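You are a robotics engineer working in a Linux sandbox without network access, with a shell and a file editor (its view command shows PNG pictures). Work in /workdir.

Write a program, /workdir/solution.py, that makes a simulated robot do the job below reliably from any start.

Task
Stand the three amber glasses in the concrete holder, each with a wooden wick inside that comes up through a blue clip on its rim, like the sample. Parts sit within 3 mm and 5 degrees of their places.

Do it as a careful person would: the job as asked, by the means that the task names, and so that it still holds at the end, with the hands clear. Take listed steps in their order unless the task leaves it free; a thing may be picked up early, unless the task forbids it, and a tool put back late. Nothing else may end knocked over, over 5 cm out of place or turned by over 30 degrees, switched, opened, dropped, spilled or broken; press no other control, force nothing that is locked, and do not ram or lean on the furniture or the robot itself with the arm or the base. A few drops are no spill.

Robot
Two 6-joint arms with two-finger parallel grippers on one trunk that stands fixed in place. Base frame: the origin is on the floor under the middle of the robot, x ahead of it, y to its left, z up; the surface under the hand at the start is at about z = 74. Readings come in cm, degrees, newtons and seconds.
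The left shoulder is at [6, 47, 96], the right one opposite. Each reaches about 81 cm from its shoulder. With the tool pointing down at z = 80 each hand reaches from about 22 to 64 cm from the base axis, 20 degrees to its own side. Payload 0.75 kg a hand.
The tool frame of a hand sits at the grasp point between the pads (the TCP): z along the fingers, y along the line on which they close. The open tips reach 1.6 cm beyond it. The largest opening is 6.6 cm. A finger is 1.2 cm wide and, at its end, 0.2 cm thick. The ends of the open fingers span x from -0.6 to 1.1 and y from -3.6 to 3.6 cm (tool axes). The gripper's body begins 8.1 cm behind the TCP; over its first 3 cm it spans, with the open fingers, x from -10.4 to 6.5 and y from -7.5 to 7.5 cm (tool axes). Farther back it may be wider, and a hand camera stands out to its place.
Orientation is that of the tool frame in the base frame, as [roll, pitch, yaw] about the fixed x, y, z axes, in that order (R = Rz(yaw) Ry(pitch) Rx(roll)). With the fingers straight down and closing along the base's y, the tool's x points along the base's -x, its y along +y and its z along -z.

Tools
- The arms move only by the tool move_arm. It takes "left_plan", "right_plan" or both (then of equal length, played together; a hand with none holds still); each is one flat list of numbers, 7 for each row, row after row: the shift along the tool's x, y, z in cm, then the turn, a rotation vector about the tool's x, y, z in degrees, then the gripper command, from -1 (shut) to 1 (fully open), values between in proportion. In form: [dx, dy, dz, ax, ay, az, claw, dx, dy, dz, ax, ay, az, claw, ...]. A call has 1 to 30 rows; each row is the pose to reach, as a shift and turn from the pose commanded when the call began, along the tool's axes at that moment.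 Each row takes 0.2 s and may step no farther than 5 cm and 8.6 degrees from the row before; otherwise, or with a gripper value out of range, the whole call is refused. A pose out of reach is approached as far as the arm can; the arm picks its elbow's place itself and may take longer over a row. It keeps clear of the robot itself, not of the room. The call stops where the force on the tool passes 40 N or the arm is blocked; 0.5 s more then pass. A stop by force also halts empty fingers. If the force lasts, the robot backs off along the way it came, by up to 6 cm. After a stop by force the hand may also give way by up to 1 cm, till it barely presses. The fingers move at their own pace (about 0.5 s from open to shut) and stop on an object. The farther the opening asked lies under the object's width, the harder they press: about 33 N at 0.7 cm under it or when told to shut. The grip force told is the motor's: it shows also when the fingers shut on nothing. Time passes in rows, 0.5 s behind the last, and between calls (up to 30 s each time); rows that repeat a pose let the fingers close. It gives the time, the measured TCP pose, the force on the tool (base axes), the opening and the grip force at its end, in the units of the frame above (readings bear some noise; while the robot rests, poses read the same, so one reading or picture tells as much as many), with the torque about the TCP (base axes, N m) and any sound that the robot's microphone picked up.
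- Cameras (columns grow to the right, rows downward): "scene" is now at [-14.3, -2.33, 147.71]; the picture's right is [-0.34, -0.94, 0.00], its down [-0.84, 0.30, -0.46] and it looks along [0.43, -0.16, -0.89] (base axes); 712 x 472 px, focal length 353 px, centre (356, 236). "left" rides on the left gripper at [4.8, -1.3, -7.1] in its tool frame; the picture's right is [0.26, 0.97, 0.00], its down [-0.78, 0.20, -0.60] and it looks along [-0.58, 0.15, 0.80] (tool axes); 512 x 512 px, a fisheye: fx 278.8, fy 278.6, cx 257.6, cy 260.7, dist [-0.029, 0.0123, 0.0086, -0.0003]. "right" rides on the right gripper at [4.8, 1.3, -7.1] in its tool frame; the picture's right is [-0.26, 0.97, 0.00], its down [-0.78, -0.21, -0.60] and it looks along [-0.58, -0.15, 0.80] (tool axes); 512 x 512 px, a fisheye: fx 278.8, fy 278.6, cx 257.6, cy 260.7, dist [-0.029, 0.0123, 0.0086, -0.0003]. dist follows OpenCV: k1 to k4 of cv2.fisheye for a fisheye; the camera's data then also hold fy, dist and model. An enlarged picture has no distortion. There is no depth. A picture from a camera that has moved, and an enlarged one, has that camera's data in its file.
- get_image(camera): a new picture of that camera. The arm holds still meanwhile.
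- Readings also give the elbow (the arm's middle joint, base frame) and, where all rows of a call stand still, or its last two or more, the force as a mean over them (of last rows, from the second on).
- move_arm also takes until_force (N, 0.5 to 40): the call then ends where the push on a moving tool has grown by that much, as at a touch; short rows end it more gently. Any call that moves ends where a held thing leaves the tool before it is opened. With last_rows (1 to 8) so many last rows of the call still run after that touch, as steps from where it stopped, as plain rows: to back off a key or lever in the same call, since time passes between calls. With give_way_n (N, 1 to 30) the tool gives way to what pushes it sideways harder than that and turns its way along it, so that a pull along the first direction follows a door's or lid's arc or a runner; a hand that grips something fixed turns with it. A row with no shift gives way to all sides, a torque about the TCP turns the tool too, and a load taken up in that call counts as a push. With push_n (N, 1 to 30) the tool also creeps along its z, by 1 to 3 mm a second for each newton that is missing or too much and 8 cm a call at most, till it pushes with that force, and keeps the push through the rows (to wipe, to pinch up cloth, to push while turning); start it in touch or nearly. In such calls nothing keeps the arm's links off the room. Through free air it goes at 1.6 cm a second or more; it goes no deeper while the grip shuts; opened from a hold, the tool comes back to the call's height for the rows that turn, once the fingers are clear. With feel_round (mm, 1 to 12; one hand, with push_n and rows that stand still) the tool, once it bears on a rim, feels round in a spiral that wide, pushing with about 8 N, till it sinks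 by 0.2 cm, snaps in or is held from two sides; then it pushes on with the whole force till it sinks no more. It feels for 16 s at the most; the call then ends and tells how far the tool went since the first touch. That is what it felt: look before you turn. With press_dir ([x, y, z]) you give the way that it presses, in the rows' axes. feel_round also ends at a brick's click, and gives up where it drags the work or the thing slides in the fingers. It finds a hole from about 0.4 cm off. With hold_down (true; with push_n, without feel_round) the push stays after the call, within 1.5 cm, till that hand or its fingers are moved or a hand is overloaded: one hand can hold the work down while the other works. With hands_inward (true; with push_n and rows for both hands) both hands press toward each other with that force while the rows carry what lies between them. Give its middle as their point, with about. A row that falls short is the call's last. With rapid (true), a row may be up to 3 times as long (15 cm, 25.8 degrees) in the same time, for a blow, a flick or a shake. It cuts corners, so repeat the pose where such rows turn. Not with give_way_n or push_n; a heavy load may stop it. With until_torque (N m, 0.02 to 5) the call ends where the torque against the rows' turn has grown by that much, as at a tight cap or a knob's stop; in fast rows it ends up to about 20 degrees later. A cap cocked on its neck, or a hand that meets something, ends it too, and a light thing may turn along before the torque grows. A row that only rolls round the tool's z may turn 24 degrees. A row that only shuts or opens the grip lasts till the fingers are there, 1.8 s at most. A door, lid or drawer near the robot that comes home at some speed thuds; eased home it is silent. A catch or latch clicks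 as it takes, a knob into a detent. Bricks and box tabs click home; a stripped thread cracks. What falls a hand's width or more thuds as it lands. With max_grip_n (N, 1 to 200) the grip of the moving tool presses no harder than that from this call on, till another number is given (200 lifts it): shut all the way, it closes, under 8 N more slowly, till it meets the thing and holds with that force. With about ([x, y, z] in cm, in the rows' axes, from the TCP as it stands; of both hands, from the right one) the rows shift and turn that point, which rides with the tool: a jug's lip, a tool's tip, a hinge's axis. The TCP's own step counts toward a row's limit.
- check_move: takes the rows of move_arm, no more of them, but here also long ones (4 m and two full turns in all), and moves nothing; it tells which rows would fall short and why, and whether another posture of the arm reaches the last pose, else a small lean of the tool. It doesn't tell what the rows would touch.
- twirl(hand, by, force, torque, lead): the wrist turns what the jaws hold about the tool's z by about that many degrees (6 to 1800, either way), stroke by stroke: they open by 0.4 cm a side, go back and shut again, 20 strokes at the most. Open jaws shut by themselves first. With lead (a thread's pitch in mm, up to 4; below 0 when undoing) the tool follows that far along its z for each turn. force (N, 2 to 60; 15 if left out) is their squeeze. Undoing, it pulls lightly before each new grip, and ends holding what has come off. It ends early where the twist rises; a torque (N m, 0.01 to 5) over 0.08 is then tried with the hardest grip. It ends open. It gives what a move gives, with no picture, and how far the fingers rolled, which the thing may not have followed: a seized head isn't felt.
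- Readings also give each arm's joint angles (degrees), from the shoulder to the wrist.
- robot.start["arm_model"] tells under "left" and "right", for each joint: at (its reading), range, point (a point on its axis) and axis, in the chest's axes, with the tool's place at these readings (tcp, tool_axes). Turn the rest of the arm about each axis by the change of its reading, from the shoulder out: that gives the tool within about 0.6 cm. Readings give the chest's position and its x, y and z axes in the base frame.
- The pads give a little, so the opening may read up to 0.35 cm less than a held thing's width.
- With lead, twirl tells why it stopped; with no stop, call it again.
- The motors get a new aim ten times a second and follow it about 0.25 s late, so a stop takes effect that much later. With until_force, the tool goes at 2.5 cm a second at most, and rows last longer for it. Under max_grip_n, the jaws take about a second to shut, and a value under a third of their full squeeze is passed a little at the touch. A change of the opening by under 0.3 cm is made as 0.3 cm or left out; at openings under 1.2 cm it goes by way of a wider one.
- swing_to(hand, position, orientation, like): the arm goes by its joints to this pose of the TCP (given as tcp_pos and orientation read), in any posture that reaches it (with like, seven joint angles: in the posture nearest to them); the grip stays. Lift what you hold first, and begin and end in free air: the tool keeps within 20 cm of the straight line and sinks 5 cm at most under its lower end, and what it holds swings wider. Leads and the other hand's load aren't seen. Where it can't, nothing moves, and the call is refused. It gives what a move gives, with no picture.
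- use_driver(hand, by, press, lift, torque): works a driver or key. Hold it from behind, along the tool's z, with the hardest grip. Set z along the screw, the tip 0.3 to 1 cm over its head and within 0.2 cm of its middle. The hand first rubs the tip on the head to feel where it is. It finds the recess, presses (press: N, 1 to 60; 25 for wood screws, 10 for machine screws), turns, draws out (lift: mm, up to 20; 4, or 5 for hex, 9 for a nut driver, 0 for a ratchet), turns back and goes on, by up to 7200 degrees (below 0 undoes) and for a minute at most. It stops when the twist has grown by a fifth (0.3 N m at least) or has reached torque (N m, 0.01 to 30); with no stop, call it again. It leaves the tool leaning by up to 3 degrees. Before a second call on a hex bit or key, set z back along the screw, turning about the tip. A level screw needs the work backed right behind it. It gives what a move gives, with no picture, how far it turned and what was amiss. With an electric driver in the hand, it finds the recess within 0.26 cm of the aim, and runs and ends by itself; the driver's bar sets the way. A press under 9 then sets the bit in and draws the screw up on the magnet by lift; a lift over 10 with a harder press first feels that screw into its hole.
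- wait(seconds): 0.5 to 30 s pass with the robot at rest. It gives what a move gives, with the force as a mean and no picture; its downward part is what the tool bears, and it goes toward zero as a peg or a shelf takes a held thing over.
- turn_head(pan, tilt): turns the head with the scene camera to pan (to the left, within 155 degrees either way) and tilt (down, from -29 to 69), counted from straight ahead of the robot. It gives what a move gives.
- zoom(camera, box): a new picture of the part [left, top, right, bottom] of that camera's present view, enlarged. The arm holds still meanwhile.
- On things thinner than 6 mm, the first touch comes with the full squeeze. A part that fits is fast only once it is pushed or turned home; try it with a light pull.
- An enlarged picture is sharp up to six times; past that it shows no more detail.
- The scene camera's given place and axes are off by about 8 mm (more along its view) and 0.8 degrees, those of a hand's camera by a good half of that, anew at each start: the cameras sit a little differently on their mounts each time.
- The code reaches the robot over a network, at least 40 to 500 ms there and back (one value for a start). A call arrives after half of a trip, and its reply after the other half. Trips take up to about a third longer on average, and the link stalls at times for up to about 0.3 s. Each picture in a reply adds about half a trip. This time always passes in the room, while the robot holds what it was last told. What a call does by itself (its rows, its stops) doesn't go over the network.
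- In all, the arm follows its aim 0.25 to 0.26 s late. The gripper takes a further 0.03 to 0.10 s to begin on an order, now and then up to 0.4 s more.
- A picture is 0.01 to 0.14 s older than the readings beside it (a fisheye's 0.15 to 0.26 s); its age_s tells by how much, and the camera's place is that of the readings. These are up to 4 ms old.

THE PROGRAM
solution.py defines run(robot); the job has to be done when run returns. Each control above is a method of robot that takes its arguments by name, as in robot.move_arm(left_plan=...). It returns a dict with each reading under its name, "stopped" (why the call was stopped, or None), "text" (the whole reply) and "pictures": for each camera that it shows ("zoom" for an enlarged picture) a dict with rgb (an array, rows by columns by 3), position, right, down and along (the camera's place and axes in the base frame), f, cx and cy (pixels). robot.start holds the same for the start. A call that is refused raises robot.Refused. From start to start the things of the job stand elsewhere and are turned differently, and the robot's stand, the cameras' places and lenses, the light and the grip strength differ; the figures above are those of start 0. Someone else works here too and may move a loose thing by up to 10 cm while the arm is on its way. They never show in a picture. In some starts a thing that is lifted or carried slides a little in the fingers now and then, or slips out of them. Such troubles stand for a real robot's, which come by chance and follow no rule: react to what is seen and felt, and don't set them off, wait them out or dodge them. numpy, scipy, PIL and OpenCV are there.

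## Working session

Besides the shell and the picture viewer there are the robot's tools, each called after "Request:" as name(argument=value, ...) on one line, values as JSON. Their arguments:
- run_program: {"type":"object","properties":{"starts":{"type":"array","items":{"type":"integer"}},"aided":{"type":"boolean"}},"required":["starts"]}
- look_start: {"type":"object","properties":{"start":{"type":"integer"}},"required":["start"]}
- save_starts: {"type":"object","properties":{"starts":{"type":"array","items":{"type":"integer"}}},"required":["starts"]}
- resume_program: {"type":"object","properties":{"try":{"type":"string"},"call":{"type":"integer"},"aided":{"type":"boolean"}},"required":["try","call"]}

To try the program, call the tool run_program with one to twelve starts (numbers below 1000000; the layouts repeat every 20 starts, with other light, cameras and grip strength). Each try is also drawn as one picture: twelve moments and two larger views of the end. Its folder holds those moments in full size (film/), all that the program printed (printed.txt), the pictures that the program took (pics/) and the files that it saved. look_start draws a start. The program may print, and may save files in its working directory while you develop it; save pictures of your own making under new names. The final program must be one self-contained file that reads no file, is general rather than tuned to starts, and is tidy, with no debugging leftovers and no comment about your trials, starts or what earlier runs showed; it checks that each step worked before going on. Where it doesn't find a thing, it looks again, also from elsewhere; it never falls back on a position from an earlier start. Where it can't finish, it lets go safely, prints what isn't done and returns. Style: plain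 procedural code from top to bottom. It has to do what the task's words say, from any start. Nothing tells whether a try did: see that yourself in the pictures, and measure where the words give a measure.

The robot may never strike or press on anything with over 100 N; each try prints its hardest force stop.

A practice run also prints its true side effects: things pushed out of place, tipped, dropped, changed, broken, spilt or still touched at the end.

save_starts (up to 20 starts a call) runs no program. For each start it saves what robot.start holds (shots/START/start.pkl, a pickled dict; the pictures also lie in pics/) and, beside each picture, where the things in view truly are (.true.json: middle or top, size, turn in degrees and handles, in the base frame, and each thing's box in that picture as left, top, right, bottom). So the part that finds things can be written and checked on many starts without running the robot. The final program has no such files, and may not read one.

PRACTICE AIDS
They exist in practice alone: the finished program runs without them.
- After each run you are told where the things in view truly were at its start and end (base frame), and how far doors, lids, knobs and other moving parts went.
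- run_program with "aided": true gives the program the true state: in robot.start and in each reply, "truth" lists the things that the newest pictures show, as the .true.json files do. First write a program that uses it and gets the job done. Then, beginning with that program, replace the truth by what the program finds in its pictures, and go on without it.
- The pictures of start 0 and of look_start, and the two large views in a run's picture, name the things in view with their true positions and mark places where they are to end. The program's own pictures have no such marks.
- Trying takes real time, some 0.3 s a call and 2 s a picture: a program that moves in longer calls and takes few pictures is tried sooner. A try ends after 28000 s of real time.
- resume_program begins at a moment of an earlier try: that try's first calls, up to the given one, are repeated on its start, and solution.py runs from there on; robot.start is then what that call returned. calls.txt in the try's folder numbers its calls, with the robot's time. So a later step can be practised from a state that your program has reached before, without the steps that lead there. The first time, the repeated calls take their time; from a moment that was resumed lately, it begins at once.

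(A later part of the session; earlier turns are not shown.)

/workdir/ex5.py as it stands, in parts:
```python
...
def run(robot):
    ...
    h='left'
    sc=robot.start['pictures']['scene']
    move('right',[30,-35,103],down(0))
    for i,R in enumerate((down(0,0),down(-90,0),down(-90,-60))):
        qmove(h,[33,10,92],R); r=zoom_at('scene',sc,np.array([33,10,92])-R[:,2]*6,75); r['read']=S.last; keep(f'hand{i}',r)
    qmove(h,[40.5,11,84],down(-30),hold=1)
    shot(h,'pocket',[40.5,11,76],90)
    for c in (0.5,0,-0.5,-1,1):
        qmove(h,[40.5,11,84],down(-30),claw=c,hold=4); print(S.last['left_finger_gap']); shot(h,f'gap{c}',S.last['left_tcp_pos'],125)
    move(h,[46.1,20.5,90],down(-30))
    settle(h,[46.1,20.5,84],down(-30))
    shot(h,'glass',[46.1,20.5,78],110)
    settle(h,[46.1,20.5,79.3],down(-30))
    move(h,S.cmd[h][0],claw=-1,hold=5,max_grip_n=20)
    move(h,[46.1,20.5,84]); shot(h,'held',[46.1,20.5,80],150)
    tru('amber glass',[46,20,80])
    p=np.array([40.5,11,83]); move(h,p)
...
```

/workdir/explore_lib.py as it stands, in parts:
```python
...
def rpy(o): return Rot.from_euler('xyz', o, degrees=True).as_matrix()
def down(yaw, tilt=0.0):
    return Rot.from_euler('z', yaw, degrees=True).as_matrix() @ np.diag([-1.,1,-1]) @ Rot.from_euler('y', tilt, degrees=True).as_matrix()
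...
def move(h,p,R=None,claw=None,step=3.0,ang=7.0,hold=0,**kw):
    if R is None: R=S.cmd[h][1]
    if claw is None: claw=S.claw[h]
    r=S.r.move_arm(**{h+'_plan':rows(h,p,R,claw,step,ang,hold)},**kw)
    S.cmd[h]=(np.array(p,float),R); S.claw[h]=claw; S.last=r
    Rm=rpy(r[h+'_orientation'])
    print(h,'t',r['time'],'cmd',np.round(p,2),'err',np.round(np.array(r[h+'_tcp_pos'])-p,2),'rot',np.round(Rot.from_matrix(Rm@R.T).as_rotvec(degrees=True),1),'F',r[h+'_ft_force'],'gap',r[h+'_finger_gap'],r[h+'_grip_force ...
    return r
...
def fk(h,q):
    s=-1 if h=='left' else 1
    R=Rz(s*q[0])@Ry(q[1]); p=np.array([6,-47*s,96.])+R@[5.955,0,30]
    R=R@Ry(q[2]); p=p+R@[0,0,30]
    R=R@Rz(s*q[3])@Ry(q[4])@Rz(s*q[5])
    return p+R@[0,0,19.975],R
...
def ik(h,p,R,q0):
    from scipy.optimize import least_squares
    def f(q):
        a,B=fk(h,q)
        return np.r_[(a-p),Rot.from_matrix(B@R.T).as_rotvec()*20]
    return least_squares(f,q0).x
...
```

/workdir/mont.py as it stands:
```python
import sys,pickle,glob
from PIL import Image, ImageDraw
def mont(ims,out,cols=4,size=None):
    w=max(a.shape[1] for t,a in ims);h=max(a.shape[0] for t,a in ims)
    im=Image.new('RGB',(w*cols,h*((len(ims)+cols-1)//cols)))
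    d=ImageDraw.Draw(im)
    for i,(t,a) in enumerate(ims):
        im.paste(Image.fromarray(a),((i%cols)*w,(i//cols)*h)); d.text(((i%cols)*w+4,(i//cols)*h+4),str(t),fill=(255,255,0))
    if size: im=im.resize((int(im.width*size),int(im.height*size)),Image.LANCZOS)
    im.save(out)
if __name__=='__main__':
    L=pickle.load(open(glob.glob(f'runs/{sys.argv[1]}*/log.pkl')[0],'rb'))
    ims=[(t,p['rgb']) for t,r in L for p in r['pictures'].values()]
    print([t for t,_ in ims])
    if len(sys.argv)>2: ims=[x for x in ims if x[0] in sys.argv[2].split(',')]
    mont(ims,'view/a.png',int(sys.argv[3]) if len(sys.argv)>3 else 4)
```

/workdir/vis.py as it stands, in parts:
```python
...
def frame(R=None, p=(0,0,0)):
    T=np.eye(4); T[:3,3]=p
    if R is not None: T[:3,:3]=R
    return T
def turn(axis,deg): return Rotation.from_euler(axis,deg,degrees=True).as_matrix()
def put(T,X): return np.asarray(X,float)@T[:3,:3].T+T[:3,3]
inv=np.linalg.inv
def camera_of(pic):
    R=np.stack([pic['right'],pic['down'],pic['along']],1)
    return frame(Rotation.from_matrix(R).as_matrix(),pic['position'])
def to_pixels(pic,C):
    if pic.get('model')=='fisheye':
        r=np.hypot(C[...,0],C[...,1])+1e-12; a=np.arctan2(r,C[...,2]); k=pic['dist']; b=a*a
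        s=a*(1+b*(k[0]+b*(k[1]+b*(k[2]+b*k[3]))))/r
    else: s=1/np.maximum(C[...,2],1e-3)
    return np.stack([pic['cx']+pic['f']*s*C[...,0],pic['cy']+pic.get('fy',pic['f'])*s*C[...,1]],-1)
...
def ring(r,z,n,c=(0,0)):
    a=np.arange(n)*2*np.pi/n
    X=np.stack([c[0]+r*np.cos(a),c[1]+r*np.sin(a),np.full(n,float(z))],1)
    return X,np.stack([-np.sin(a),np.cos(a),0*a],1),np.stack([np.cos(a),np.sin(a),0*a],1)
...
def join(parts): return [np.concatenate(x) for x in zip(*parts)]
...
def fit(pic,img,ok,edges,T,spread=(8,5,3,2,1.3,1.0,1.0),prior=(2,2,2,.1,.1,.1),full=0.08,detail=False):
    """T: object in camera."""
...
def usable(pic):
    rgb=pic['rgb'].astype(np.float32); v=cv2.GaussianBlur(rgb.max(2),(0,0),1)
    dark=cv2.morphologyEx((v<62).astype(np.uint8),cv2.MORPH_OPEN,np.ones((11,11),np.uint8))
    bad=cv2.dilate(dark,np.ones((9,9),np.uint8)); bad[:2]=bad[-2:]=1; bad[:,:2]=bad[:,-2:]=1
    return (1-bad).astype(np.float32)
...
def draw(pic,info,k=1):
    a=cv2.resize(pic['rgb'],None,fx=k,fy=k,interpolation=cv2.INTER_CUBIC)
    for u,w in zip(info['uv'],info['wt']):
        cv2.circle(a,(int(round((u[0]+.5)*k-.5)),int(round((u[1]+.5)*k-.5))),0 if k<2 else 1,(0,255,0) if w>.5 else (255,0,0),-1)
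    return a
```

Request:
run_program(starts=[0,7,16], aided=true)

```text
start 0: the program ran to its end; ended at 155 s after 106 calls; force stops 0; side effects: none; picture: runs/008_start0/film.png
truly, at the start (base frame, cm): amber glass middle [46.1, 20.5, 76.9], turned 135.0 degrees; wooden wick middle [44.3, -15.5, 79.4], turned -73.0 degrees; blue centring clip middle [31.0, -21.9, 75.1], turned -115.0 degrees; amber glass middle [30.1, -9.2, 76.9], turned 11.0 degrees; wooden wick middle [45.0, -19.7, 79.4], turned -93.0 degrees; blue centring clip middle [27.8, 10.7, 75.1], turned 104.0 degrees; amber glass middle [31.4, 20.3, 76.9], turned 149.0 degrees; wooden wick middle [45.6, -23.8, 79.4], turned -66.0 degrees; blue centring clip middle [37.7, -36.3, 75.1], turned 42.0 degrees; wick rack middle [45.0, -19.7, 74.9], turned -81.0 degrees; grey concrete holder middle [40.5, 3.0, 75.1], turned -90.0 degrees; desk socket switch middle [52.3, -25.5, 77.0], turned to 12.0 degrees (shut -12.0, open 12.0); warming table plug middle [52.6, -29.7, 78.0], turned 90.0 degrees; glued sample middle [36.3, 29.7, 79.5], turned -90.0 degrees; green felt pad middle [53.0, 15.0, 75.1]; black bottle cap middle [61.0, 21.0, 83.2], turned 74.0 degrees
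truly, at the end (base frame, cm): amber glass middle [46.1, 20.5, 76.9], turned 135.0 degrees; wooden wick middle [44.3, -15.5, 79.4], turned -73.0 degrees; blue centring clip middle [31.0, -21.9, 75.1], turned -115.0 degrees; amber glass middle [30.1, -9.2, 76.9], turned 11.0 degrees; wooden wick middle [45.0, -19.7, 79.4], turned -93.0 degrees; blue centring clip middle [27.8, 10.7, 75.1], turned 104.0 degrees; amber glass middle [31.4, 20.3, 76.9], turned 149.0 degrees; wooden wick middle [45.6, -23.8, 79.4], turned -66.0 degrees; blue centring clip middle [37.7, -36.3, 75.1], turned 42.0 degrees; grey concrete holder middle [40.5, 3.0, 75.1], turned -90.0 degrees; wick rack middle [45.0, -19.7, 74.9], turned -81.0 degrees; glued sample middle [36.3, 29.7, 79.5], turned -90.0 degrees; black bottle cap middle [64.0, 13.0, 83.2], turned 105.0 degrees; desk socket switch middle [52.3, -25.5, 77.0], turned to 12.0 degrees (shut -12.0, open 12.0); green felt pad middle [53.0, 15.0, 75.1]; rose oil bottle middle [64.0, 13.0, 78.8], turned 105.0 degrees
truly, parts that move: desk socket switch turns from -12 (shut) to 12 (open) degrees: 12 at the start, 12 to 12 on the way, 12 at the end; brown clothes peg jaw turns from 0 (shut) to 12 (open) degrees: -0 at the start, -0 to -0 on the way, -0 at the end
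 0.01 -0.01]
right 3 [-1 -1 -1 -1 -1 -1] lag [ 0.31  0.86  0.42 -0.07  0.05  0.23] after 1s [-0.   -0.05 -0.07 -0.1  -0.01  0.02]
right 3 [ 1 -1  1 -1  1 -1] lag [0.41 0.88 0.54 0.03 0.12 0.48] after 1s [-0.01 -0.07 -0.11  0.    0.02  0.  ]
right 3 [-1  1 -1  1 -1  1] lag [0.22 0.33 0.36 0.09 0.24 0.47] after 1s [-0.04 -0.02 -0.07 -0.08 -0.03  0.03]
right 1 [1 1 1 1 1 1] lag [0.39 0.34 0.66 0.18 0.23 0.44] after 1s [-0.01 -0.06 -0.03 -0.09 -0.09 -0.04]
right 1 [-1 -1 -1 -1 -1 -1] lag [0.19 1.1  0.12 0.3  0.49 0.14] after 1s [-0.05 -0.22 -0.12 -0.2  -0.28  0.01]
right 1 [ 1 -1  1 -1  1 -1] lag [ 0.38  1.13  0.91  0.18 -0.08  0.36] after 1s [-0.06 -0.04 -0.1  -0.07  0.02 -0.01]
right 1 [-1  1 -1  1 -1  1] lag [0.25 0.35 0.58 0.2  0.02 0.58] after 1s [-0.03  0.01 -0.02 -0.1  -0.05 -0.01]
right 6 [1 1 1 1 1 1] lag [ 0.35 -0.15  1.49  0.34 -0.89  0.37] after 1s [-0.02 -0.07 -0.12 -0.09  0.   -0.04]
right 6 [-1 -1 -1 -1 -1 -1] lag [ 0.39  1.81 -0.08 -0.23  0.68  0.49] after 1s [-0.02 -0.11 -0.03  0.01 -0.04 -0.11]
right 6 [ 1 -1  1 -1  1 -1] lag [ 0.3   1.96  1.4  -0.24 -0.66  0.37] after 1s [-0.02 -0.02  0.   -0.03 -0.12 -0.04]
right 6 [-1  1 -1  1 -1  1] lag [ 0.29 -0.2  -0.38  0.27  1.01  0.45] after 1s [-0.01 -0.08 -0.13 -0.11 -0.15 -0.14]
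right 3 [1 1 1 1 1 1] lag [ 0.34 -0.16  1.3   0.32 -0.58  0.43] after 1s [-0.01 -0.02 -0.06 -0.06 -0.03  0.01]
right 3 [-1 -1 -1 -1 -1 -1] lag [ 0.22  1.81 -0.57  0.04  1.18  0.08] after 1s [-0.01 -0.06 -0.01  0.02 -0.37 -0.11]
right 3 [ 1 -1  1 -1  1 -1] lag [ 0.35  1.98  1.51  0.13 -0.75  0.25] after 1s [ 0.01 -0.03 -0.04  0.02 -0.03 -0.06]
right 3 [-1  1 -1  1 -1  1] lag [ 0.25 -0.48 -0.09  0.27  0.66  0.42] after 1s [-0.02 -0.04 -0.11 -0.04  0.03 -0.02]
right 1 [1 1 1 1 1 1] lag [ 0.3  -0.22  1.38  0.66 -0.46  0.11] after 1s [-0.15 -0.03 -0.09 -0.02 -0.03 -0.07]
right 1 [-1 -1 -1 -1 -1 -1] lag [ 0.17  1.87 -0.3  -0.05  0.97  0.47] after 1s [-0.1  -0.03 -0.19 -0.02  0.02 -0.09]
right 1 [ 1 -1  1 -1  1 -1] lag [ 0.33  1.77  1.18 -0.12 -0.4   0.48] after 1s [-0.08  0.01 -0.03 -0.04 -0.05  0.  ]
right 1 [-1  1 -1  1 -1  1] lag [ 0.28 -0.26  0.01  0.44  0.88  0.3 ] after 1s [-0.12 -0.05 -0.11 -0.09 -0.3   0.03]
every row is in reach
[50. -0. 92.]
right hand would fall short: row 1 (row 1: joint 2 at its end (1 is at the shoulder); short by 18.6 cm and 0.0 degrees; no clear posture reaches the last pose from here)
[44.72, -4.89, 94.05] [-179.1, -0.8, -179.1] 154.5 None
[44.56, -5.02, 94.86] [-178.9, -1.0, -179.4] 155.4 None

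start 7: the program ran to its end; ended at 157 s after 106 calls; force stops 0; side effects: none; picture: runs/008_start7/film.png
truly, at the start (base frame, cm): amber glass middle [40.6, 22.4, 76.9], turned 141.0 degrees; wooden wick middle [42.5, -14.4, 79.4], turned -95.0 degrees; blue centring clip middle [30.0, 19.2, 75.1], turned 35.0 degrees; amber glass middle [35.1, 5.4, 76.9], turned 36.0 degrees; wooden wick middle [41.5, -18.5, 79.4], turned -115.0 degrees; blue centring clip middle [35.0, -4.3, 75.1], turned 48.0 degrees; amber glass middle [29.7, 31.9, 76.9], turned 144.0 degrees; wooden wick middle [40.6, -22.6, 79.4], turned -88.0 degrees; blue centring clip middle [37.1, -33.2, 75.1], turned -134.0 degrees; wick rack middle [41.5, -18.5, 74.9], turned -103.0 degrees; grey concrete holder middle [45.5, 3.0, 75.1], turned -90.0 degrees; desk socket switch middle [57.3, -25.5, 77.0], turned to 12.0 degrees (shut -12.0, open 12.0); warming table plug middle [57.6, -29.7, 78.0], turned 90.0 degrees; glued sample middle [41.0, 37.6, 79.5], turned -92.0 degrees; green felt pad middle [58.0, 15.0, 75.1]; black bottle cap middle [66.0, 21.0, 83.2], turned 74.0 degrees
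truly, at the end (base frame, cm): amber glass middle [40.6, 22.4, 76.9], turned 141.0 degrees; wooden wick middle [42.5, -14.4, 79.4], turned -95.0 degrees; blue centring clip middle [30.0, 19.2, 75.1], turned 35.0 degrees; amber glass middle [35.1, 5.4, 76.9], turned 36.0 degrees; wooden wick middle [41.5, -18.5, 79.4], turned -115.0 degrees; blue centring clip middle [35.0, -4.3, 75.1], turned 48.0 degrees; amber glass middle [29.7, 31.9, 76.9], turned 144.0 degrees; wooden wick middle [40.6, -22.6, 79.4], turned -88.0 degrees; blue centring clip middle [37.1, -33.2, 75.1], turned -134.0 degrees; grey concrete holder middle [45.5, 3.0, 75.1], turned -90.0 degrees; wick rack middle [41.5, -18.5, 74.9], turned -103.0 degrees; glued sample middle [41.0, 37.6, 79.5], turned -92.0 degrees; green felt pad middle [58.0, 15.0, 75.1]; warming table plug middle [57.6, -29.7, 78.0], turned 90.0 degrees; black bottle cap middle [69.0, 13.0, 83.2], turned 105.0 degrees; rose oil bottle middle [69.0, 13.0, 78.8], turned 105.0 degrees
truly, parts that move: desk socket switch turns from -12 (shut) to 12 (open) degrees: 12 at the start, 12 to 12 on the way, 12 at the end; brown clothes peg jaw turns from 0 (shut) to 12 (open) degrees: -0 at the start, -0 to -0 on the way, -0 at the end
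  0.01]
right 3 [-1 -1 -1 -1 -1 -1] lag [ 0.2   0.26  1.    0.22 -0.15  0.11] after 1s [ 0.02 -0.03 -0.13 -0.04 -0.02  0.02]
right 3 [ 1 -1  1 -1  1 -1] lag [0.39 0.64 0.46 0.2  0.13 0.1 ] after 1s [-0.01 -0.03 -0.06  0.   -0.03  0.  ]
right 3 [-1  1 -1  1 -1  1] lag [0.33 0.58 0.56 0.21 0.05 0.39] after 1s [-0.13 -0.11 -0.1  -0.22 -0.01 -0.04]
right 1 [1 1 1 1 1 1] lag [ 0.44  0.81 -0.3   0.06  0.62  0.64] after 1s [ 0.02 -0.19  0.01 -0.05 -0.28  0.02]
right 1 [-1 -1 -1 -1 -1 -1] lag [-0.09  0.57  0.66  0.35  0.18 -0.26] after 1s [-0.   -0.02 -0.15 -0.22 -0.11 -0.11]
right 1 [ 1 -1  1 -1  1 -1] lag [0.5  0.54 0.34 0.1  0.27 0.02] after 1s [-0.03 -0.08 -0.11 -0.15  0.02 -0.  ]
right 1 [-1  1 -1  1 -1  1] lag [ 0.24  0.81  0.97  0.34 -0.08  0.35] after 1s [-0.02 -0.02 -0.15 -0.04 -0.03  0.02]
right 6 [1 1 1 1 1 1] lag [ 0.23  0.55  0.31  0.18 -0.08  0.33] after 1s [ 0.   -0.04 -0.05 -0.   -0.02  0.  ]
right 6 [-1 -1 -1 -1 -1 -1] lag [0.16 1.24 0.69 0.14 0.18 0.27] after 1s [-0.02 -0.08 -0.04  0.02  0.04 -0.07]
right 6 [ 1 -1  1 -1  1 -1] lag [ 0.31  1.57  1.07  0.14 -0.7   0.19] after 1s [-0.01 -0.06 -0.05 -0.   -0.05 -0.04]
right 6 [-1  1 -1  1 -1  1] lag [ 0.19  0.23  0.26 -0.08  0.65  0.7 ] after 1s [-0.03 -0.04 -0.08 -0.05 -0.02 -0.01]
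right 3 [1 1 1 1 1 1] lag [ 0.14  0.02  1.13  0.57 -0.63  0.11] after 1s [ 0.   -0.02 -0.34 -0.44  0.08 -0.01]
right 3 [-1 -1 -1 -1 -1 -1] lag [ 0.24  1.44 -0.25 -0.17  0.83  0.35] after 1s [-0.02  0.02 -0.12 -0.06 -0.05  0.01]
right 3 [ 1 -1  1 -1  1 -1] lag [ 0.2   1.55  0.76 -0.23 -0.42  0.39] after 1s [-0.01 -0.03  0.   -0.01 -0.18 -0.04]
right 3 [-1  1 -1  1 -1  1] lag [ 0.25 -0.01  0.68  0.25  0.36  0.51] after 1s [-0.02 -0.   -0.06 -0.09 -0.03  0.04]
right 1 [1 1 1 1 1 1] lag [ 0.02  0.27  1.03  0.34 -0.96  0.41] after 1s [-0.05 -0.13 -0.36 -0.08  0.28 -0.48]
right 1 [-1 -1 -1 -1 -1 -1] lag [ 0.34  1.38  0.22 -0.25  0.57  0.71] after 1s [-0.03 -0.02 -0.11 -0.09 -0.09  0.01]
right 1 [ 1 -1  1 -1  1 -1] lag [ 0.12  1.75  1.23 -0.06 -0.84  0.51] after 1s [-0.1  -0.05 -0.04 -0.1  -0.01 -0.21]
right 1 [-1  1 -1  1 -1  1] lag [ 0.18 -0.17  0.24  0.36  0.61  0.42] after 1s [-0.08 -0.01 -0.12 -0.18 -0.05  0.  ]
every row is in reach
[50. -0. 92.]
right hand would fall short: row 1 (row 1: joint 2 at its end (1 is at the shoulder); short by 18.5 cm and 0.0 degrees; no clear posture reaches the last pose from here)
[44.74, -5.0, 93.85] [-179.0, -0.8, -179.6] 155.9 None
[44.63, -5.14, 94.77] [-178.9, -0.9, -179.6] 156.8 None

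start 16: the program ran to its end; ended at 157 s after 106 calls; force stops 0; side effects: none; picture: runs/008_start16/film.png
truly, at the start (base frame, cm): amber glass middle [43.6, 26.1, 76.9], turned -11.0 degrees; wooden wick middle [47.3, -18.9, 79.4], turned -90.0 degrees; blue centring clip middle [35.4, -15.3, 75.1], turned -18.0 degrees; amber glass middle [33.2, 11.9, 76.9], turned -138.0 degrees; wooden wick middle [46.7, -23.1, 79.4], turned -110.0 degrees; blue centring clip middle [36.2, -0.8, 75.1], turned 134.0 degrees; amber glass middle [31.2, 31.6, 76.9], turned -178.0 degrees; wooden wick middle [46.1, -27.3, 79.4], turned -83.0 degrees; blue centring clip middle [37.2, -25.0, 75.1], turned -179.0 degrees; wick rack middle [46.7, -23.1, 74.9], turned -98.0 degrees; desk socket switch middle [57.3, -25.5, 77.0], turned to 12.0 degrees (shut -12.0, open 12.0); warming table plug middle [57.6, -29.7, 78.0], turned 90.0 degrees; grey concrete holder middle [45.5, 3.0, 75.1], turned -90.0 degrees; glued sample middle [45.2, 36.3, 79.5], turned -96.0 degrees; green felt pad middle [58.0, 15.0, 75.1]; black bottle cap middle [66.0, 21.0, 83.2], turned 74.0 degrees
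truly, at the end (base frame, cm): amber glass middle [43.6, 26.1, 76.9], turned -11.0 degrees; wooden wick middle [47.3, -18.9, 79.4], turned -90.0 degrees; blue centring clip middle [35.4, -15.3, 75.1], turned -18.0 degrees; amber glass middle [33.2, 11.9, 76.9], turned -138.0 degrees; wooden wick middle [46.7, -23.1, 79.4], turned -110.0 degrees; blue centring clip middle [36.2, -0.8, 75.1], turned 134.0 degrees; amber glass middle [31.2, 31.6, 76.9], turned -178.0 degrees; wooden wick middle [46.1, -27.3, 79.4], turned -83.0 degrees; blue centring clip middle [37.2, -25.0, 75.1], turned -179.0 degrees; grey concrete holder middle [45.5, 3.0, 75.1], turned -90.0 degrees; wick rack middle [46.7, -23.1, 74.9], turned -98.0 degrees; green felt pad middle [58.0, 15.0, 75.1]; glued sample middle [45.2, 36.3, 79.5], turned -96.0 degrees; black bottle cap middle [69.0, 13.0, 83.2], turned 105.0 degrees; warming table plug middle [57.6, -29.7, 78.0], turned 90.0 degrees; rose oil bottle middle [69.0, 13.0, 78.8], turned 105.0 degrees
truly, parts that move: desk socket switch turns from -12 (shut) to 12 (open) degrees: 12 at the start, 12 to 12 on the way, 12 at the end; brown clothes peg jaw turns from 0 (shut) to 12 (open) degrees: -0 at the start, -0 to -0 on the way, -0 at the end
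 0.07  0.02]
right 3 [-1 -1 -1 -1 -1 -1] lag [0.11 0.71 0.51 0.14 0.35 0.23] after 1s [-0.01 -0.07 -0.   -0.   -0.08 -0.  ]
right 3 [ 1 -1  1 -1  1 -1] lag [0.21 0.63 0.33 0.12 0.31 0.16] after 1s [-0.03 -0.02 -0.04 -0.06 -0.01 -0.03]
right 3 [-1  1 -1  1 -1  1] lag [0.26 0.5  0.56 0.21 0.16 0.67] after 1s [-0.   -0.08 -0.14  0.    0.01  0.  ]
right 1 [1 1 1 1 1 1] lag [0.12 0.6  0.34 0.3  0.32 0.18] after 1s [-0.02 -0.11 -0.04 -0.02 -0.14 -0.01]
right 1 [-1 -1 -1 -1 -1 -1] lag [ 0.14  0.53  0.86  0.15 -0.16  0.14] after 1s [ 0.01 -0.07 -0.13 -0.02 -0.04 -0.04]
right 1 [ 1 -1  1 -1  1 -1] lag [ 0.02  0.74  0.51 -0.1   0.12  0.54] after 1s [-0.04 -0.07 -0.09 -0.1  -0.08 -0.01]
right 1 [-1  1 -1  1 -1  1] lag [ 0.52  0.38  0.33  0.49  0.39 -0.06] after 1s [-0.04 -0.02 -0.14 -0.07 -0.02  0.04]
right 6 [1 1 1 1 1 1] lag [ 0.3  -0.14  1.2   0.24 -0.39  0.19] after 1s [-0.01 -0.03 -0.23  0.02  0.01 -0.07]
right 6 [-1 -1 -1 -1 -1 -1] lag [ 0.21  1.96 -0.18  0.16  0.81  0.09] after 1s [-0.01 -0.11 -0.03 -0.01 -0.14 -0.05]
right 6 [ 1 -1  1 -1  1 -1] lag [ 0.23  1.75  1.2   0.06 -0.69  0.07] after 1s [-0.02 -0.02 -0.   -0.02 -0.08 -0.08]
right 6 [-1  1 -1  1 -1  1] lag [ 0.22 -0.36 -0.71  0.14  1.17  0.43] after 1s [-0.02 -0.05 -0.12 -0.07 -0.01 -0.01]
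right 3 [1 1 1 1 1 1] lag [ 0.11  0.05  0.93  0.45 -0.34  0.04] after 1s [-0.01 -0.01 -0.05 -0.11 -0.07 -0.02]
right 3 [-1 -1 -1 -1 -1 -1] lag [ 0.14  1.49 -0.21 -0.04  1.05  0.3 ] after 1s [-0.03  0.03 -0.18  0.01 -0.01 -0.11]
right 3 [ 1 -1  1 -1  1 -1] lag [ 0.17  1.54  0.71 -0.26 -0.28  0.28] after 1s [-0.   -0.07 -0.1   0.    0.02  0.  ]
right 3 [-1  1 -1  1 -1  1] lag [0.16 0.02 0.63 0.06 0.1  0.52] after 1s [-0.    0.   -0.53 -0.02  0.46 -0.12]
right 1 [1 1 1 1 1 1] lag [ 0.04  0.31  0.67  0.46 -0.27  0.2 ] after 1s [-0.08 -0.06 -0.13  0.02  0.03 -0.05]
right 1 [-1 -1 -1 -1 -1 -1] lag [ 0.18  1.23  0.5   0.06 -0.02  0.2 ] after 1s [-0.01 -0.02 -0.1  -0.    0.11 -0.  ]
right 1 [ 1 -1  1 -1  1 -1] lag [ 0.19  1.81  1.08  0.22 -0.38  0.11] after 1s [-0.04 -0.06 -0.05 -0.05 -0.05 -0.01]
right 1 [-1  1 -1  1 -1  1] lag [ 0.2  -0.26  0.42  0.34  0.28  0.32] after 1s [-0.11  0.01 -0.08 -0.11  0.01 -0.1 ]
every row is in reach
[50. -0. 92.]
right hand would fall short: row 1 (row 1: joint 2 at its end (1 is at the shoulder); short by 18.6 cm and 0.0 degrees; no clear posture reaches the last pose from here)
[44.74, -5.04, 93.91] [-178.8, -1.0, -179.2] 155.8 None
[44.63, -5.13, 94.87] [-178.8, -1.0, -179.2] 156.8 None
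```

```bash
cd /workdir; python3 - <<'EOF'
import pickle,numpy as np
np.set_printoptions(precision=2,suppress=True,linewidth=170)
for k in (0,7,16):
    D=pickle.load(open(f'runs/008_start{k}/fr.pkl','rb'))
    for h in('left','right'):
        for x in (36,50):
            E=[(sg,e) for hh,P,n,sg,e,e2 in D if hh==h and P[0]==x]
            sg=np.array([a for a,b in E]);e=np.array([b for a,b in E])
            up=np.array([e[sg[:,j]>0,j].mean() for j in range(6)]);dn=np.array([e[sg[:,j]<0,j].mean() for j in range(6)])
            print(k,h,x,'d',(up-dn)/2,'b',(up+dn)/2,'sd',(e-np.where(sg>0,up,dn)).std(0))
EOF
```

```text
0 left 36 d [0.28 0.62 0.37 0.13 0.21 0.33] b [ 0.08 -0.16  0.05 -0.23 -0.1   0.17] sd [0.07 0.06 0.1  0.12 0.15 0.1 ]
0 left 50 d [0.23 0.83 0.44 0.17 0.19 0.22] b [ 0.07 -0.76  0.51 -0.23 -0.68  0.25] sd [0.05 0.16 0.19 0.14 0.16 0.19]
0 right 36 d [0.33 0.66 0.53 0.16 0.11 0.38] b [ 0.07 -0.31  0.15  0.03 -0.08  0.06] sd [0.04 0.09 0.15 0.11 0.14 0.14]
0 right 50 d [0.3  0.81 0.57 0.15 0.14 0.35] b [ 0.03 -1.06  0.81  0.23 -0.76 -0.01] sd [0.05 0.1  0.16 0.14 0.18 0.13]
7 left 36 d [0.23 0.66 0.5  0.19 0.09 0.3 ] b [-0.06 -0.25  0.12  0.09 -0.12 -0.15] sd [0.12 0.09 0.14 0.15 0.11 0.19]
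7 left 50 d [0.17 0.82 0.34 0.08 0.21 0.38] b [-0.01 -0.89  0.61  0.18 -0.62 -0.07] sd [0.08 0.23 0.28 0.11 0.17 0.16]
7 right 36 d [0.26 0.6  0.48 0.18 0.17 0.2 ] b [ 0.04  0.1  -0.27  0.04  0.14  0.1 ] sd [0.15 0.11 0.22 0.12 0.16 0.2 ]
7 right 50 d [ 0.2   0.82  0.61  0.1  -0.04  0.41] b [-0.03 -0.67  0.31  0.17 -0.57  0.01] sd [0.08 0.2  0.31 0.18 0.25 0.17]
16 left 36 d [0.38 0.6  0.39 0.17 0.22 0.29] b [ 0.05 -0.21  0.16 -0.22 -0.16  0.21] sd [0.09 0.08 0.13 0.07 0.19 0.13]
16 left 50 d [0.33 0.8  0.2  0.25 0.26 0.2 ] b [ 0.04 -0.89  0.74 -0.06 -0.65  0.08] sd [0.13 0.23 0.37 0.15 0.16 0.16]
16 right 36 d [0.19 0.58 0.52 0.18 0.12 0.32] b [-0.06 -0.13 -0.    0.13 -0.09 -0.05] sd [0.11 0.11 0.18 0.1  0.23 0.24]
16 right 50 d [0.18 0.78 0.52 0.16 0.09 0.23] b [-0.01 -0.85  0.44  0.12 -0.48  0.05] sd [0.06 0.23 0.37 0.15 0.34 0.13]
```

```bash
cd /workdir && python3 - <<'EOF'
import pickle,numpy as np
from explore_lib import *
np.set_printoptions(precision=2,suppress=True,linewidth=170)
for k in (0,7,16):
    D=pickle.load(open(f'runs/008_start{k}/fr.pkl','rb'))
    for h,s in(('left',1),('right',-1)):
        for P,R in (([36,s*20,92],down(-s*40,0)),([50,s*0,92],down(-s*45,-30))):
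            q0=ik(h,np.array(P,float),R,np.array([45,20,80,0,70,0.]))
            J=np.array([np.r_[(fk(h,q0+d*.01)[0]-fk(h,q0)[0])/.01,Rot.from_matrix(fk(h,q0+d*.01)[1]@fk(h,q0)[1].T).as_rotvec(degrees=True)/.01] for d in np.eye(6)]).T
            E=[(sg,e,n) for hh,PP,n,sg,e,e2 in D if hh==h and PP[0]==P[0]]
            sg=np.array([a[0] for a in E]);e=np.array([a[1] for a in E]);n=np.array([a[2] for a in E])
            up=np.array([e[sg[:,j]>0,j].mean() for j in range(6)]);dn=np.array([e[sg[:,j]<0,j].mean() for j in range(6)])
            res=(e-np.where(sg>0,up,dn))@J.T
            print(k,h,P[0],'bias',J@((up+dn)/2),'sd',res.std(0),'sd slow',res[n>1].std(0), q0.round(0))
EOF
```

```text
0 left 36 bias [ 0.03  0.    0.09  0.01 -0.3   0.  ] sd [0.03 0.06 0.04 0.09 0.13 0.11] sd slow [0.03 0.05 0.05 0.1  0.08 0.11] [ 42.  13. 100.   0.  67.   2.]
0 left 50 bias [ 0.03 -0.06  0.62 -0.62 -0.71  0.1 ] sd [0.04 0.05 0.11 0.14 0.13 0.15] sd slow [0.04 0.05 0.07 0.14 0.06 0.11] [47. 43. 56. -1. 51.  3.]
0 right 36 bias [-0.07  0.02  0.15  0.19 -0.16  0.  ] sd [0.05 0.05 0.04 0.09 0.12 0.12] sd slow [0.05 0.04 0.03 0.1  0.11 0.14] [ 42.  13. 100.   0.  67.   2.]
0 right 50 bias [-0.08  0.07  0.76  0.9  -0.52  0.02] sd [0.04 0.04 0.15 0.09 0.12 0.09] sd slow [0.03 0.03 0.16 0.08 0.11 0.05] [47. 43. 56. -1. 51.  3.]
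7 left 36 bias [ 0.    0.02  0.12 -0.23 -0.13 -0.06] sd [0.06 0.05 0.04 0.13 0.1  0.06] sd slow [0.03 0.03 0.04 0.13 0.1  0.06] [ 42.  13. 100.   0.  67.   2.]
7 left 50 bias [-0.02 -0.04  0.69 -0.77 -0.51 -0.03] sd [0.07 0.06 0.15 0.12 0.18 0.16] sd slow [0.05 0.06 0.15 0.12 0.21 0.16] [47. 43. 56. -1. 51.  3.]
7 right 36 bias [ 0.04  0.1   0.06  0.05 -0.   -0.07] sd [0.08 0.08 0.06 0.09 0.13 0.11] sd slow [0.06 0.04 0.03 0.1  0.13 0.11] [ 42.  13. 100.   0.  67.   2.]
7 right 50 bias [ 0.05  0.09  0.64  0.8  -0.5  -0.04] sd [0.07 0.06 0.21 0.19 0.16 0.11] sd slow [0.06 0.05 0.21 0.19 0.16 0.11] [47. 43. 56. -1. 51.  3.]
16 left 36 bias [ 0.01  0.04  0.07  0.01 -0.29  0.08] sd [0.06 0.05 0.08 0.07 0.09 0.12] sd slow [0.05 0.04 0.05 0.07 0.06 0.12] [ 42.  13. 100.   0.  67.   2.]
16 left 50 bias [-0.04  0.    0.6  -0.57 -0.55  0.01] sd [0.15 0.08 0.31 0.22 0.21 0.13] sd slow [0.12 0.1  0.17 0.17 0.11 0.11] [47. 43. 56. -1. 51.  3.]
16 right 36 bias [ 0.03  0.03  0.1   0.24 -0.09 -0.06] sd [0.03 0.06 0.05 0.14 0.12 0.17] sd slow [0.03 0.04 0.05 0.11 0.09 0.21] [ 42.  13. 100.   0.  67.   2.]
16 right 50 bias [-0.    0.04  0.73  0.75 -0.49 -0.06] sd [0.06 0.06 0.21 0.18 0.17 0.11] sd slow [0.06 0.07 0.16 0.13 0.13 0.13] [47. 43. 56. -1. 51.  3.]
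```

```bash
cd /workdir && cat >> vis.py <<'EOF'

def prism(r,zs,n=32):
    return np.concatenate([ring(a,z,n)[0] for a,z in zip(np.broadcast_to(r,len(zs)),zs)])
def slab(half,profile):
    return np.array([(s*half,y,z) for s in(-1,1) for y,z in profile],float)
def silhouette(parts,eye,pitch,covers=()):
    w=np.concatenate(parts).mean(0)-eye; w/=np.linalg.norm(w)
    u=np.cross(w,np.eye(3)[np.argmin(abs(w))]); u/=np.linalg.norm(u); B=np.stack([u,np.cross(w,u)],1)
    flat=lambda X:(X-eye)@B/((X-eye)@w)[:,None]
    hulls=[]
    for V in list(parts)+list(covers):
        V=V[cv2.convexHull(flat(V).astype(np.float32)*1000,returnPoints=False)[:,0]]
        a=flat(V); d=np.roll(a,-1,0)-a; n=np.stack([d[:,1],-d[:,0]],1); n/=np.linalg.norm(n,axis=1)[:,None]
        hulls.append((V,a,n*np.sign(((a-a.mean(0))*n).sum(1))[:,None],np.linalg.norm(d,axis=1)))
    out=[]
    for i,(V,a,n,size) in enumerate(hulls[:len(parts)]):
        run=np.r_[0,np.cumsum(size)]; s=np.arange(0,run[-1],pitch/np.linalg.norm(V.mean(0)-eye))
        k=np.searchsorted(run,s,'right')-1; D=(np.roll(V,-1,0)-V)[k]
        X=V[k]+D*((s-run[k])/size[k])[:,None]; x=flat(X+.03*n[k]@B.T)
        free=np.ones(len(X),bool)
        for j,(_,b,m,_) in enumerate(hulls):
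            if j!=i: free&=((x@m.T-(b*m).sum(1))>0).any(1)
        out.append((X[free],(D/np.linalg.norm(D,axis=1)[:,None])[free],(n[k]@B.T)[free]))
    return join(out)
def logs(pic): return np.log(cv2.GaussianBlur(pic['rgb'].astype(np.float32),(0,0),.7)+20)
def blue(pic):
    a=cv2.GaussianBlur(pic['rgb'].astype(np.float32),(0,0),.7)
    return (a[...,2]-a[...,0])/100
EOF
cat > clipfit.py <<'EOF'
import pickle
from vis import *
from explore_lib import rpy
from mont import mont
from scipy.optimize import least_squares
np.set_printoptions(precision=3,suppress=True,linewidth=170)
names='R ztop zarm0 zarm1 w Ro Ri zc Rc'.split()
d0=np.array([1.3,2.2,.7,1.0,.38,3.13,2.6,.35,2.95])
def parts(d):
    R,zt,z0,z1,w,Ro,Ri,zc,Rc=d
    P=[prism([R,R,R-.08],[z0,zt-.08,zt])]
    for a in(0,120,240):
        P+=[slab(w,[(1,z0),(1,z1),(Ro,z0),(Ro,z1)])@turn('z',a).T,slab(w,[(Ri,z1),(Ro,z1),(Ro,0),(Rc,0),(Ri,zc)])@turn('z',a).T]
    return P
L=dict(pickle.load(open('runs/005_start0/log.pkl','rb')))
W=frame(turn('z',104),np.array([27.8,10.7,74])-turn('z',104)@[0,.62,0])
hold=inv(frame(rpy(L['shut']['read']['left_orientation']),L['shut']['read']['left_tcp_pos']))@W
items=[]
L3=dict(pickle.load(open('runs/003_start0/log.pkl','rb')))
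for t,r in [(t,L[t]) for t in('abovez','atz','underz','under2z','sidez','side2z','side3z')]+[('l2z',L3['l2z'])]:
    pic=r['pictures']['zoom']
    Tw=W if t in('abovez','atz','l2z') else frame(rpy(r['read']['left_orientation']),r['read']['left_tcp_pos'])@hold
    T=inv(camera_of(pic))@Tw
    b=blue(pic); m=(b>.25).astype(np.uint8); n,lab,st,ce=cv2.connectedComponentsWithStats(m); c=ce[1+np.argmax(st[1:,4])]
    X=silhouette(parts(d0),inv(T)[:3,3],.1)[0]; u=to_pixels(pic,put(T,X)).mean(0)
    T[:2,3]+=(c-u)/pic['f']*T[2,3]
    T,info=fit(pic,-b,np.ones_like(b),lambda e:silhouette(parts(d0),e,.06),T,spread=(20,20,14,10,8,5,3,2,2),prior=(3,3,3,.3,.3,.3),full=.1,detail=True)
    items.append([t,pic,b,T,usable(pic)])
d=d0.copy()
for it in range(8):
    A=[];B=[];ims=[]
    for item in items:
        t,pic,b,T,ok=item
        ok=np.maximum(ok,0)
        T,info=fit(pic,-b,np.where(cv2.dilate((b>.2).astype(np.uint8),np.ones((9,9)))>0,1,0).astype(np.float32),lambda e:silhouette(parts(d),e,.06),T,spread=(3,2,1.5) if it<4 else (1.5,1.2),prior=(3,3,3,.3,.3,.3),full=.1,detail=True); item[3]=T
        eye=inv(T)[:3,3]; uv0=to_pixels(pic,put(T,info['X']))
        def dist(dd):
            X,D,O=silhouette(parts(dd),eye,.01); u=to_pixels(pic,put(T,X)); from scipy.spatial import cKDTree
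            k=cKDTree(u).query(uv0)[1]; return ((u[k]-uv0)*info['n']).sum(1)
        Jd=np.stack([(dist(d+e*.01)-dist(d-e*.01))/.02 for e in np.eye(len(d))],1)
        sw=np.sqrt(info['wt']); J=info['J']*sw[:,None]; P=lambda M:M-J@np.linalg.lstsq(J,M,rcond=None)[0]
        A.append(P(Jd*sw[:,None]));B.append(P(info['res']*sw)); ims.append((t,draw(pic,info)))
    A=np.concatenate(A);B=np.concatenate(B); fr=[0,2,3,4,5,6,7,8]
    d[fr]+=np.linalg.lstsq(A[:,fr],B,rcond=None)[0]
    print(d,B.std())
mont(ims,'view/a.png',4,.75)
EOF
python3 clipfit.py
```

```text
[1.351 2.2   0.74  1.085 0.395 3.146 2.632 0.346 2.974] 0.9476898480398344
[1.373 2.2   0.779 1.145 0.398 3.152 2.647 0.348 2.927] 0.7190833962602987
[1.37  2.2   0.799 1.178 0.392 3.134 2.626 0.393 2.879] 0.538974484430012
[1.364 2.2   0.803 1.184 0.391 3.119 2.615 0.401 2.877] 0.47385808265438367
[1.361 2.2   0.805 1.187 0.39  3.113 2.609 0.406 2.876] 0.43690785386884173
[1.36  2.2   0.805 1.187 0.39  3.112 2.606 0.408 2.876] 0.43965269560029735
[1.359 2.2   0.805 1.187 0.39  3.11  2.605 0.407 2.876] 0.4380918005278098
[1.359 2.2   0.805 1.187 0.39  3.11  2.606 0.407 2.875] 0.43780814424530795
```

View /workdir/view/a.png

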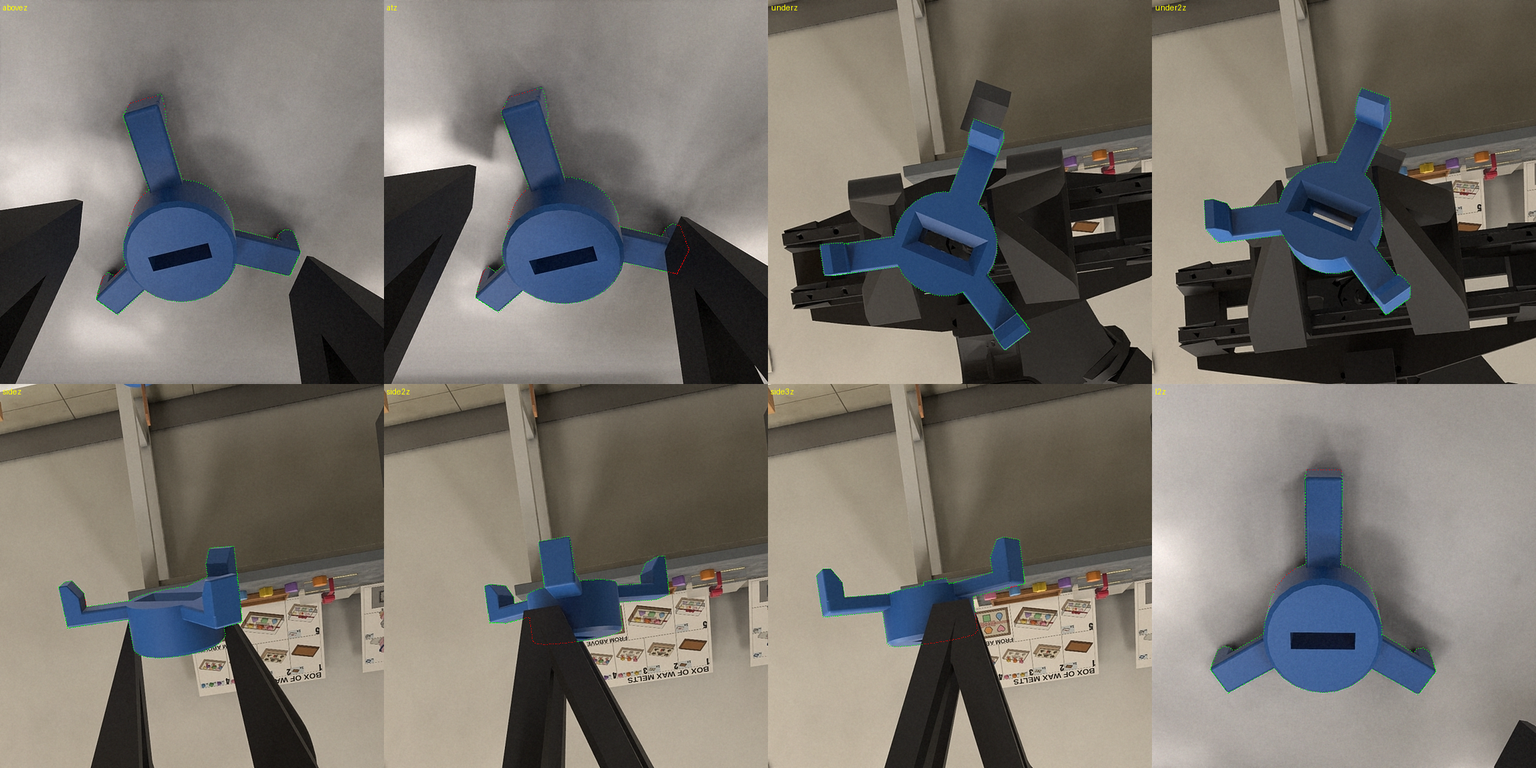

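```bash
cd /workdir && python3 - <<'EOF'
import pickle
from vis import *
from explore_lib import rpy
from mont import mont
np.set_printoptions(precision=4,suppress=True,linewidth=170)
L=dict(pickle.load(open('runs/007_start0/log.pkl','rb')))
ims=[]
for t in('gap1','gap0','gap-1'):
    r=L[t];pic=r['pictures']['left'];print(t,r['read']['left_finger_gap'])
    ims.append((t,(255*(pic['rgb']/255)**.5).astype(np.uint8)))
for t in('gap0.5z','gap-0.5z','gap-1z'):
    r=L[t];pic=r['pictures']['zoom'];print(t,r['read']['left_finger_gap'],pic['f'],pic['cx'],pic['cy'])
    ims.append((t,(255*(pic['rgb']/255)**.5).astype(np.uint8)))
mont(ims,'view/a.png',3)
for k in(0,7):
  L=pickle.load(open(f'runs/006_start{k}/log.pkl','rb'))
  for h in('left','right'):
    M=np.array([inv(frame(rpy(r['read'][h+'_orientation']),r['read'][h+'_tcp_pos']))@camera_of(r['pictures'][h]) for t,r in L if r['hand']==h])
    m=M.mean(0);print(h,m[:3,3],M[:,:3,3].std(0),Rotation.from_matrix(m[:3,:3]).as_euler('yxz',degrees=True),Rotation.from_matrix(m[:3,:3]).as_euler('ZXZ',degrees=True))
EOF
```

```text
gap1 6.6
gap0 3.3
gap-1 0.0
gap0.5z 5.02 479.4 264.5 279.0
gap-0.5z 1.72 479.2 262.1 278.9
gap-1z 0.0 479.2 262.1 278.9
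left [ 4.7986 -1.2221 -7.1794] [0.0304 0.0204 0.0201] [  0.0992 -36.6448  75.2363] [-104.9298   36.645  -179.8667]
right [ 4.8387  1.2651 -7.0689] [0.0189 0.0232 0.0132] [  0.0321 -36.7067 104.8546] [ -75.1992   36.7067 -179.9569]
left [ 4.727  -1.2869 -7.1547] [0.0275 0.0304 0.02  ] [  0.0602 -36.7112  75.2332] [-104.8675   36.7113 -179.9193]
right [ 4.8085  1.2999 -7.0732] [0.0235 0.0139 0.0142] [ -0.0216 -36.7259 104.8069] [-75.157   36.7259 179.9711]
```

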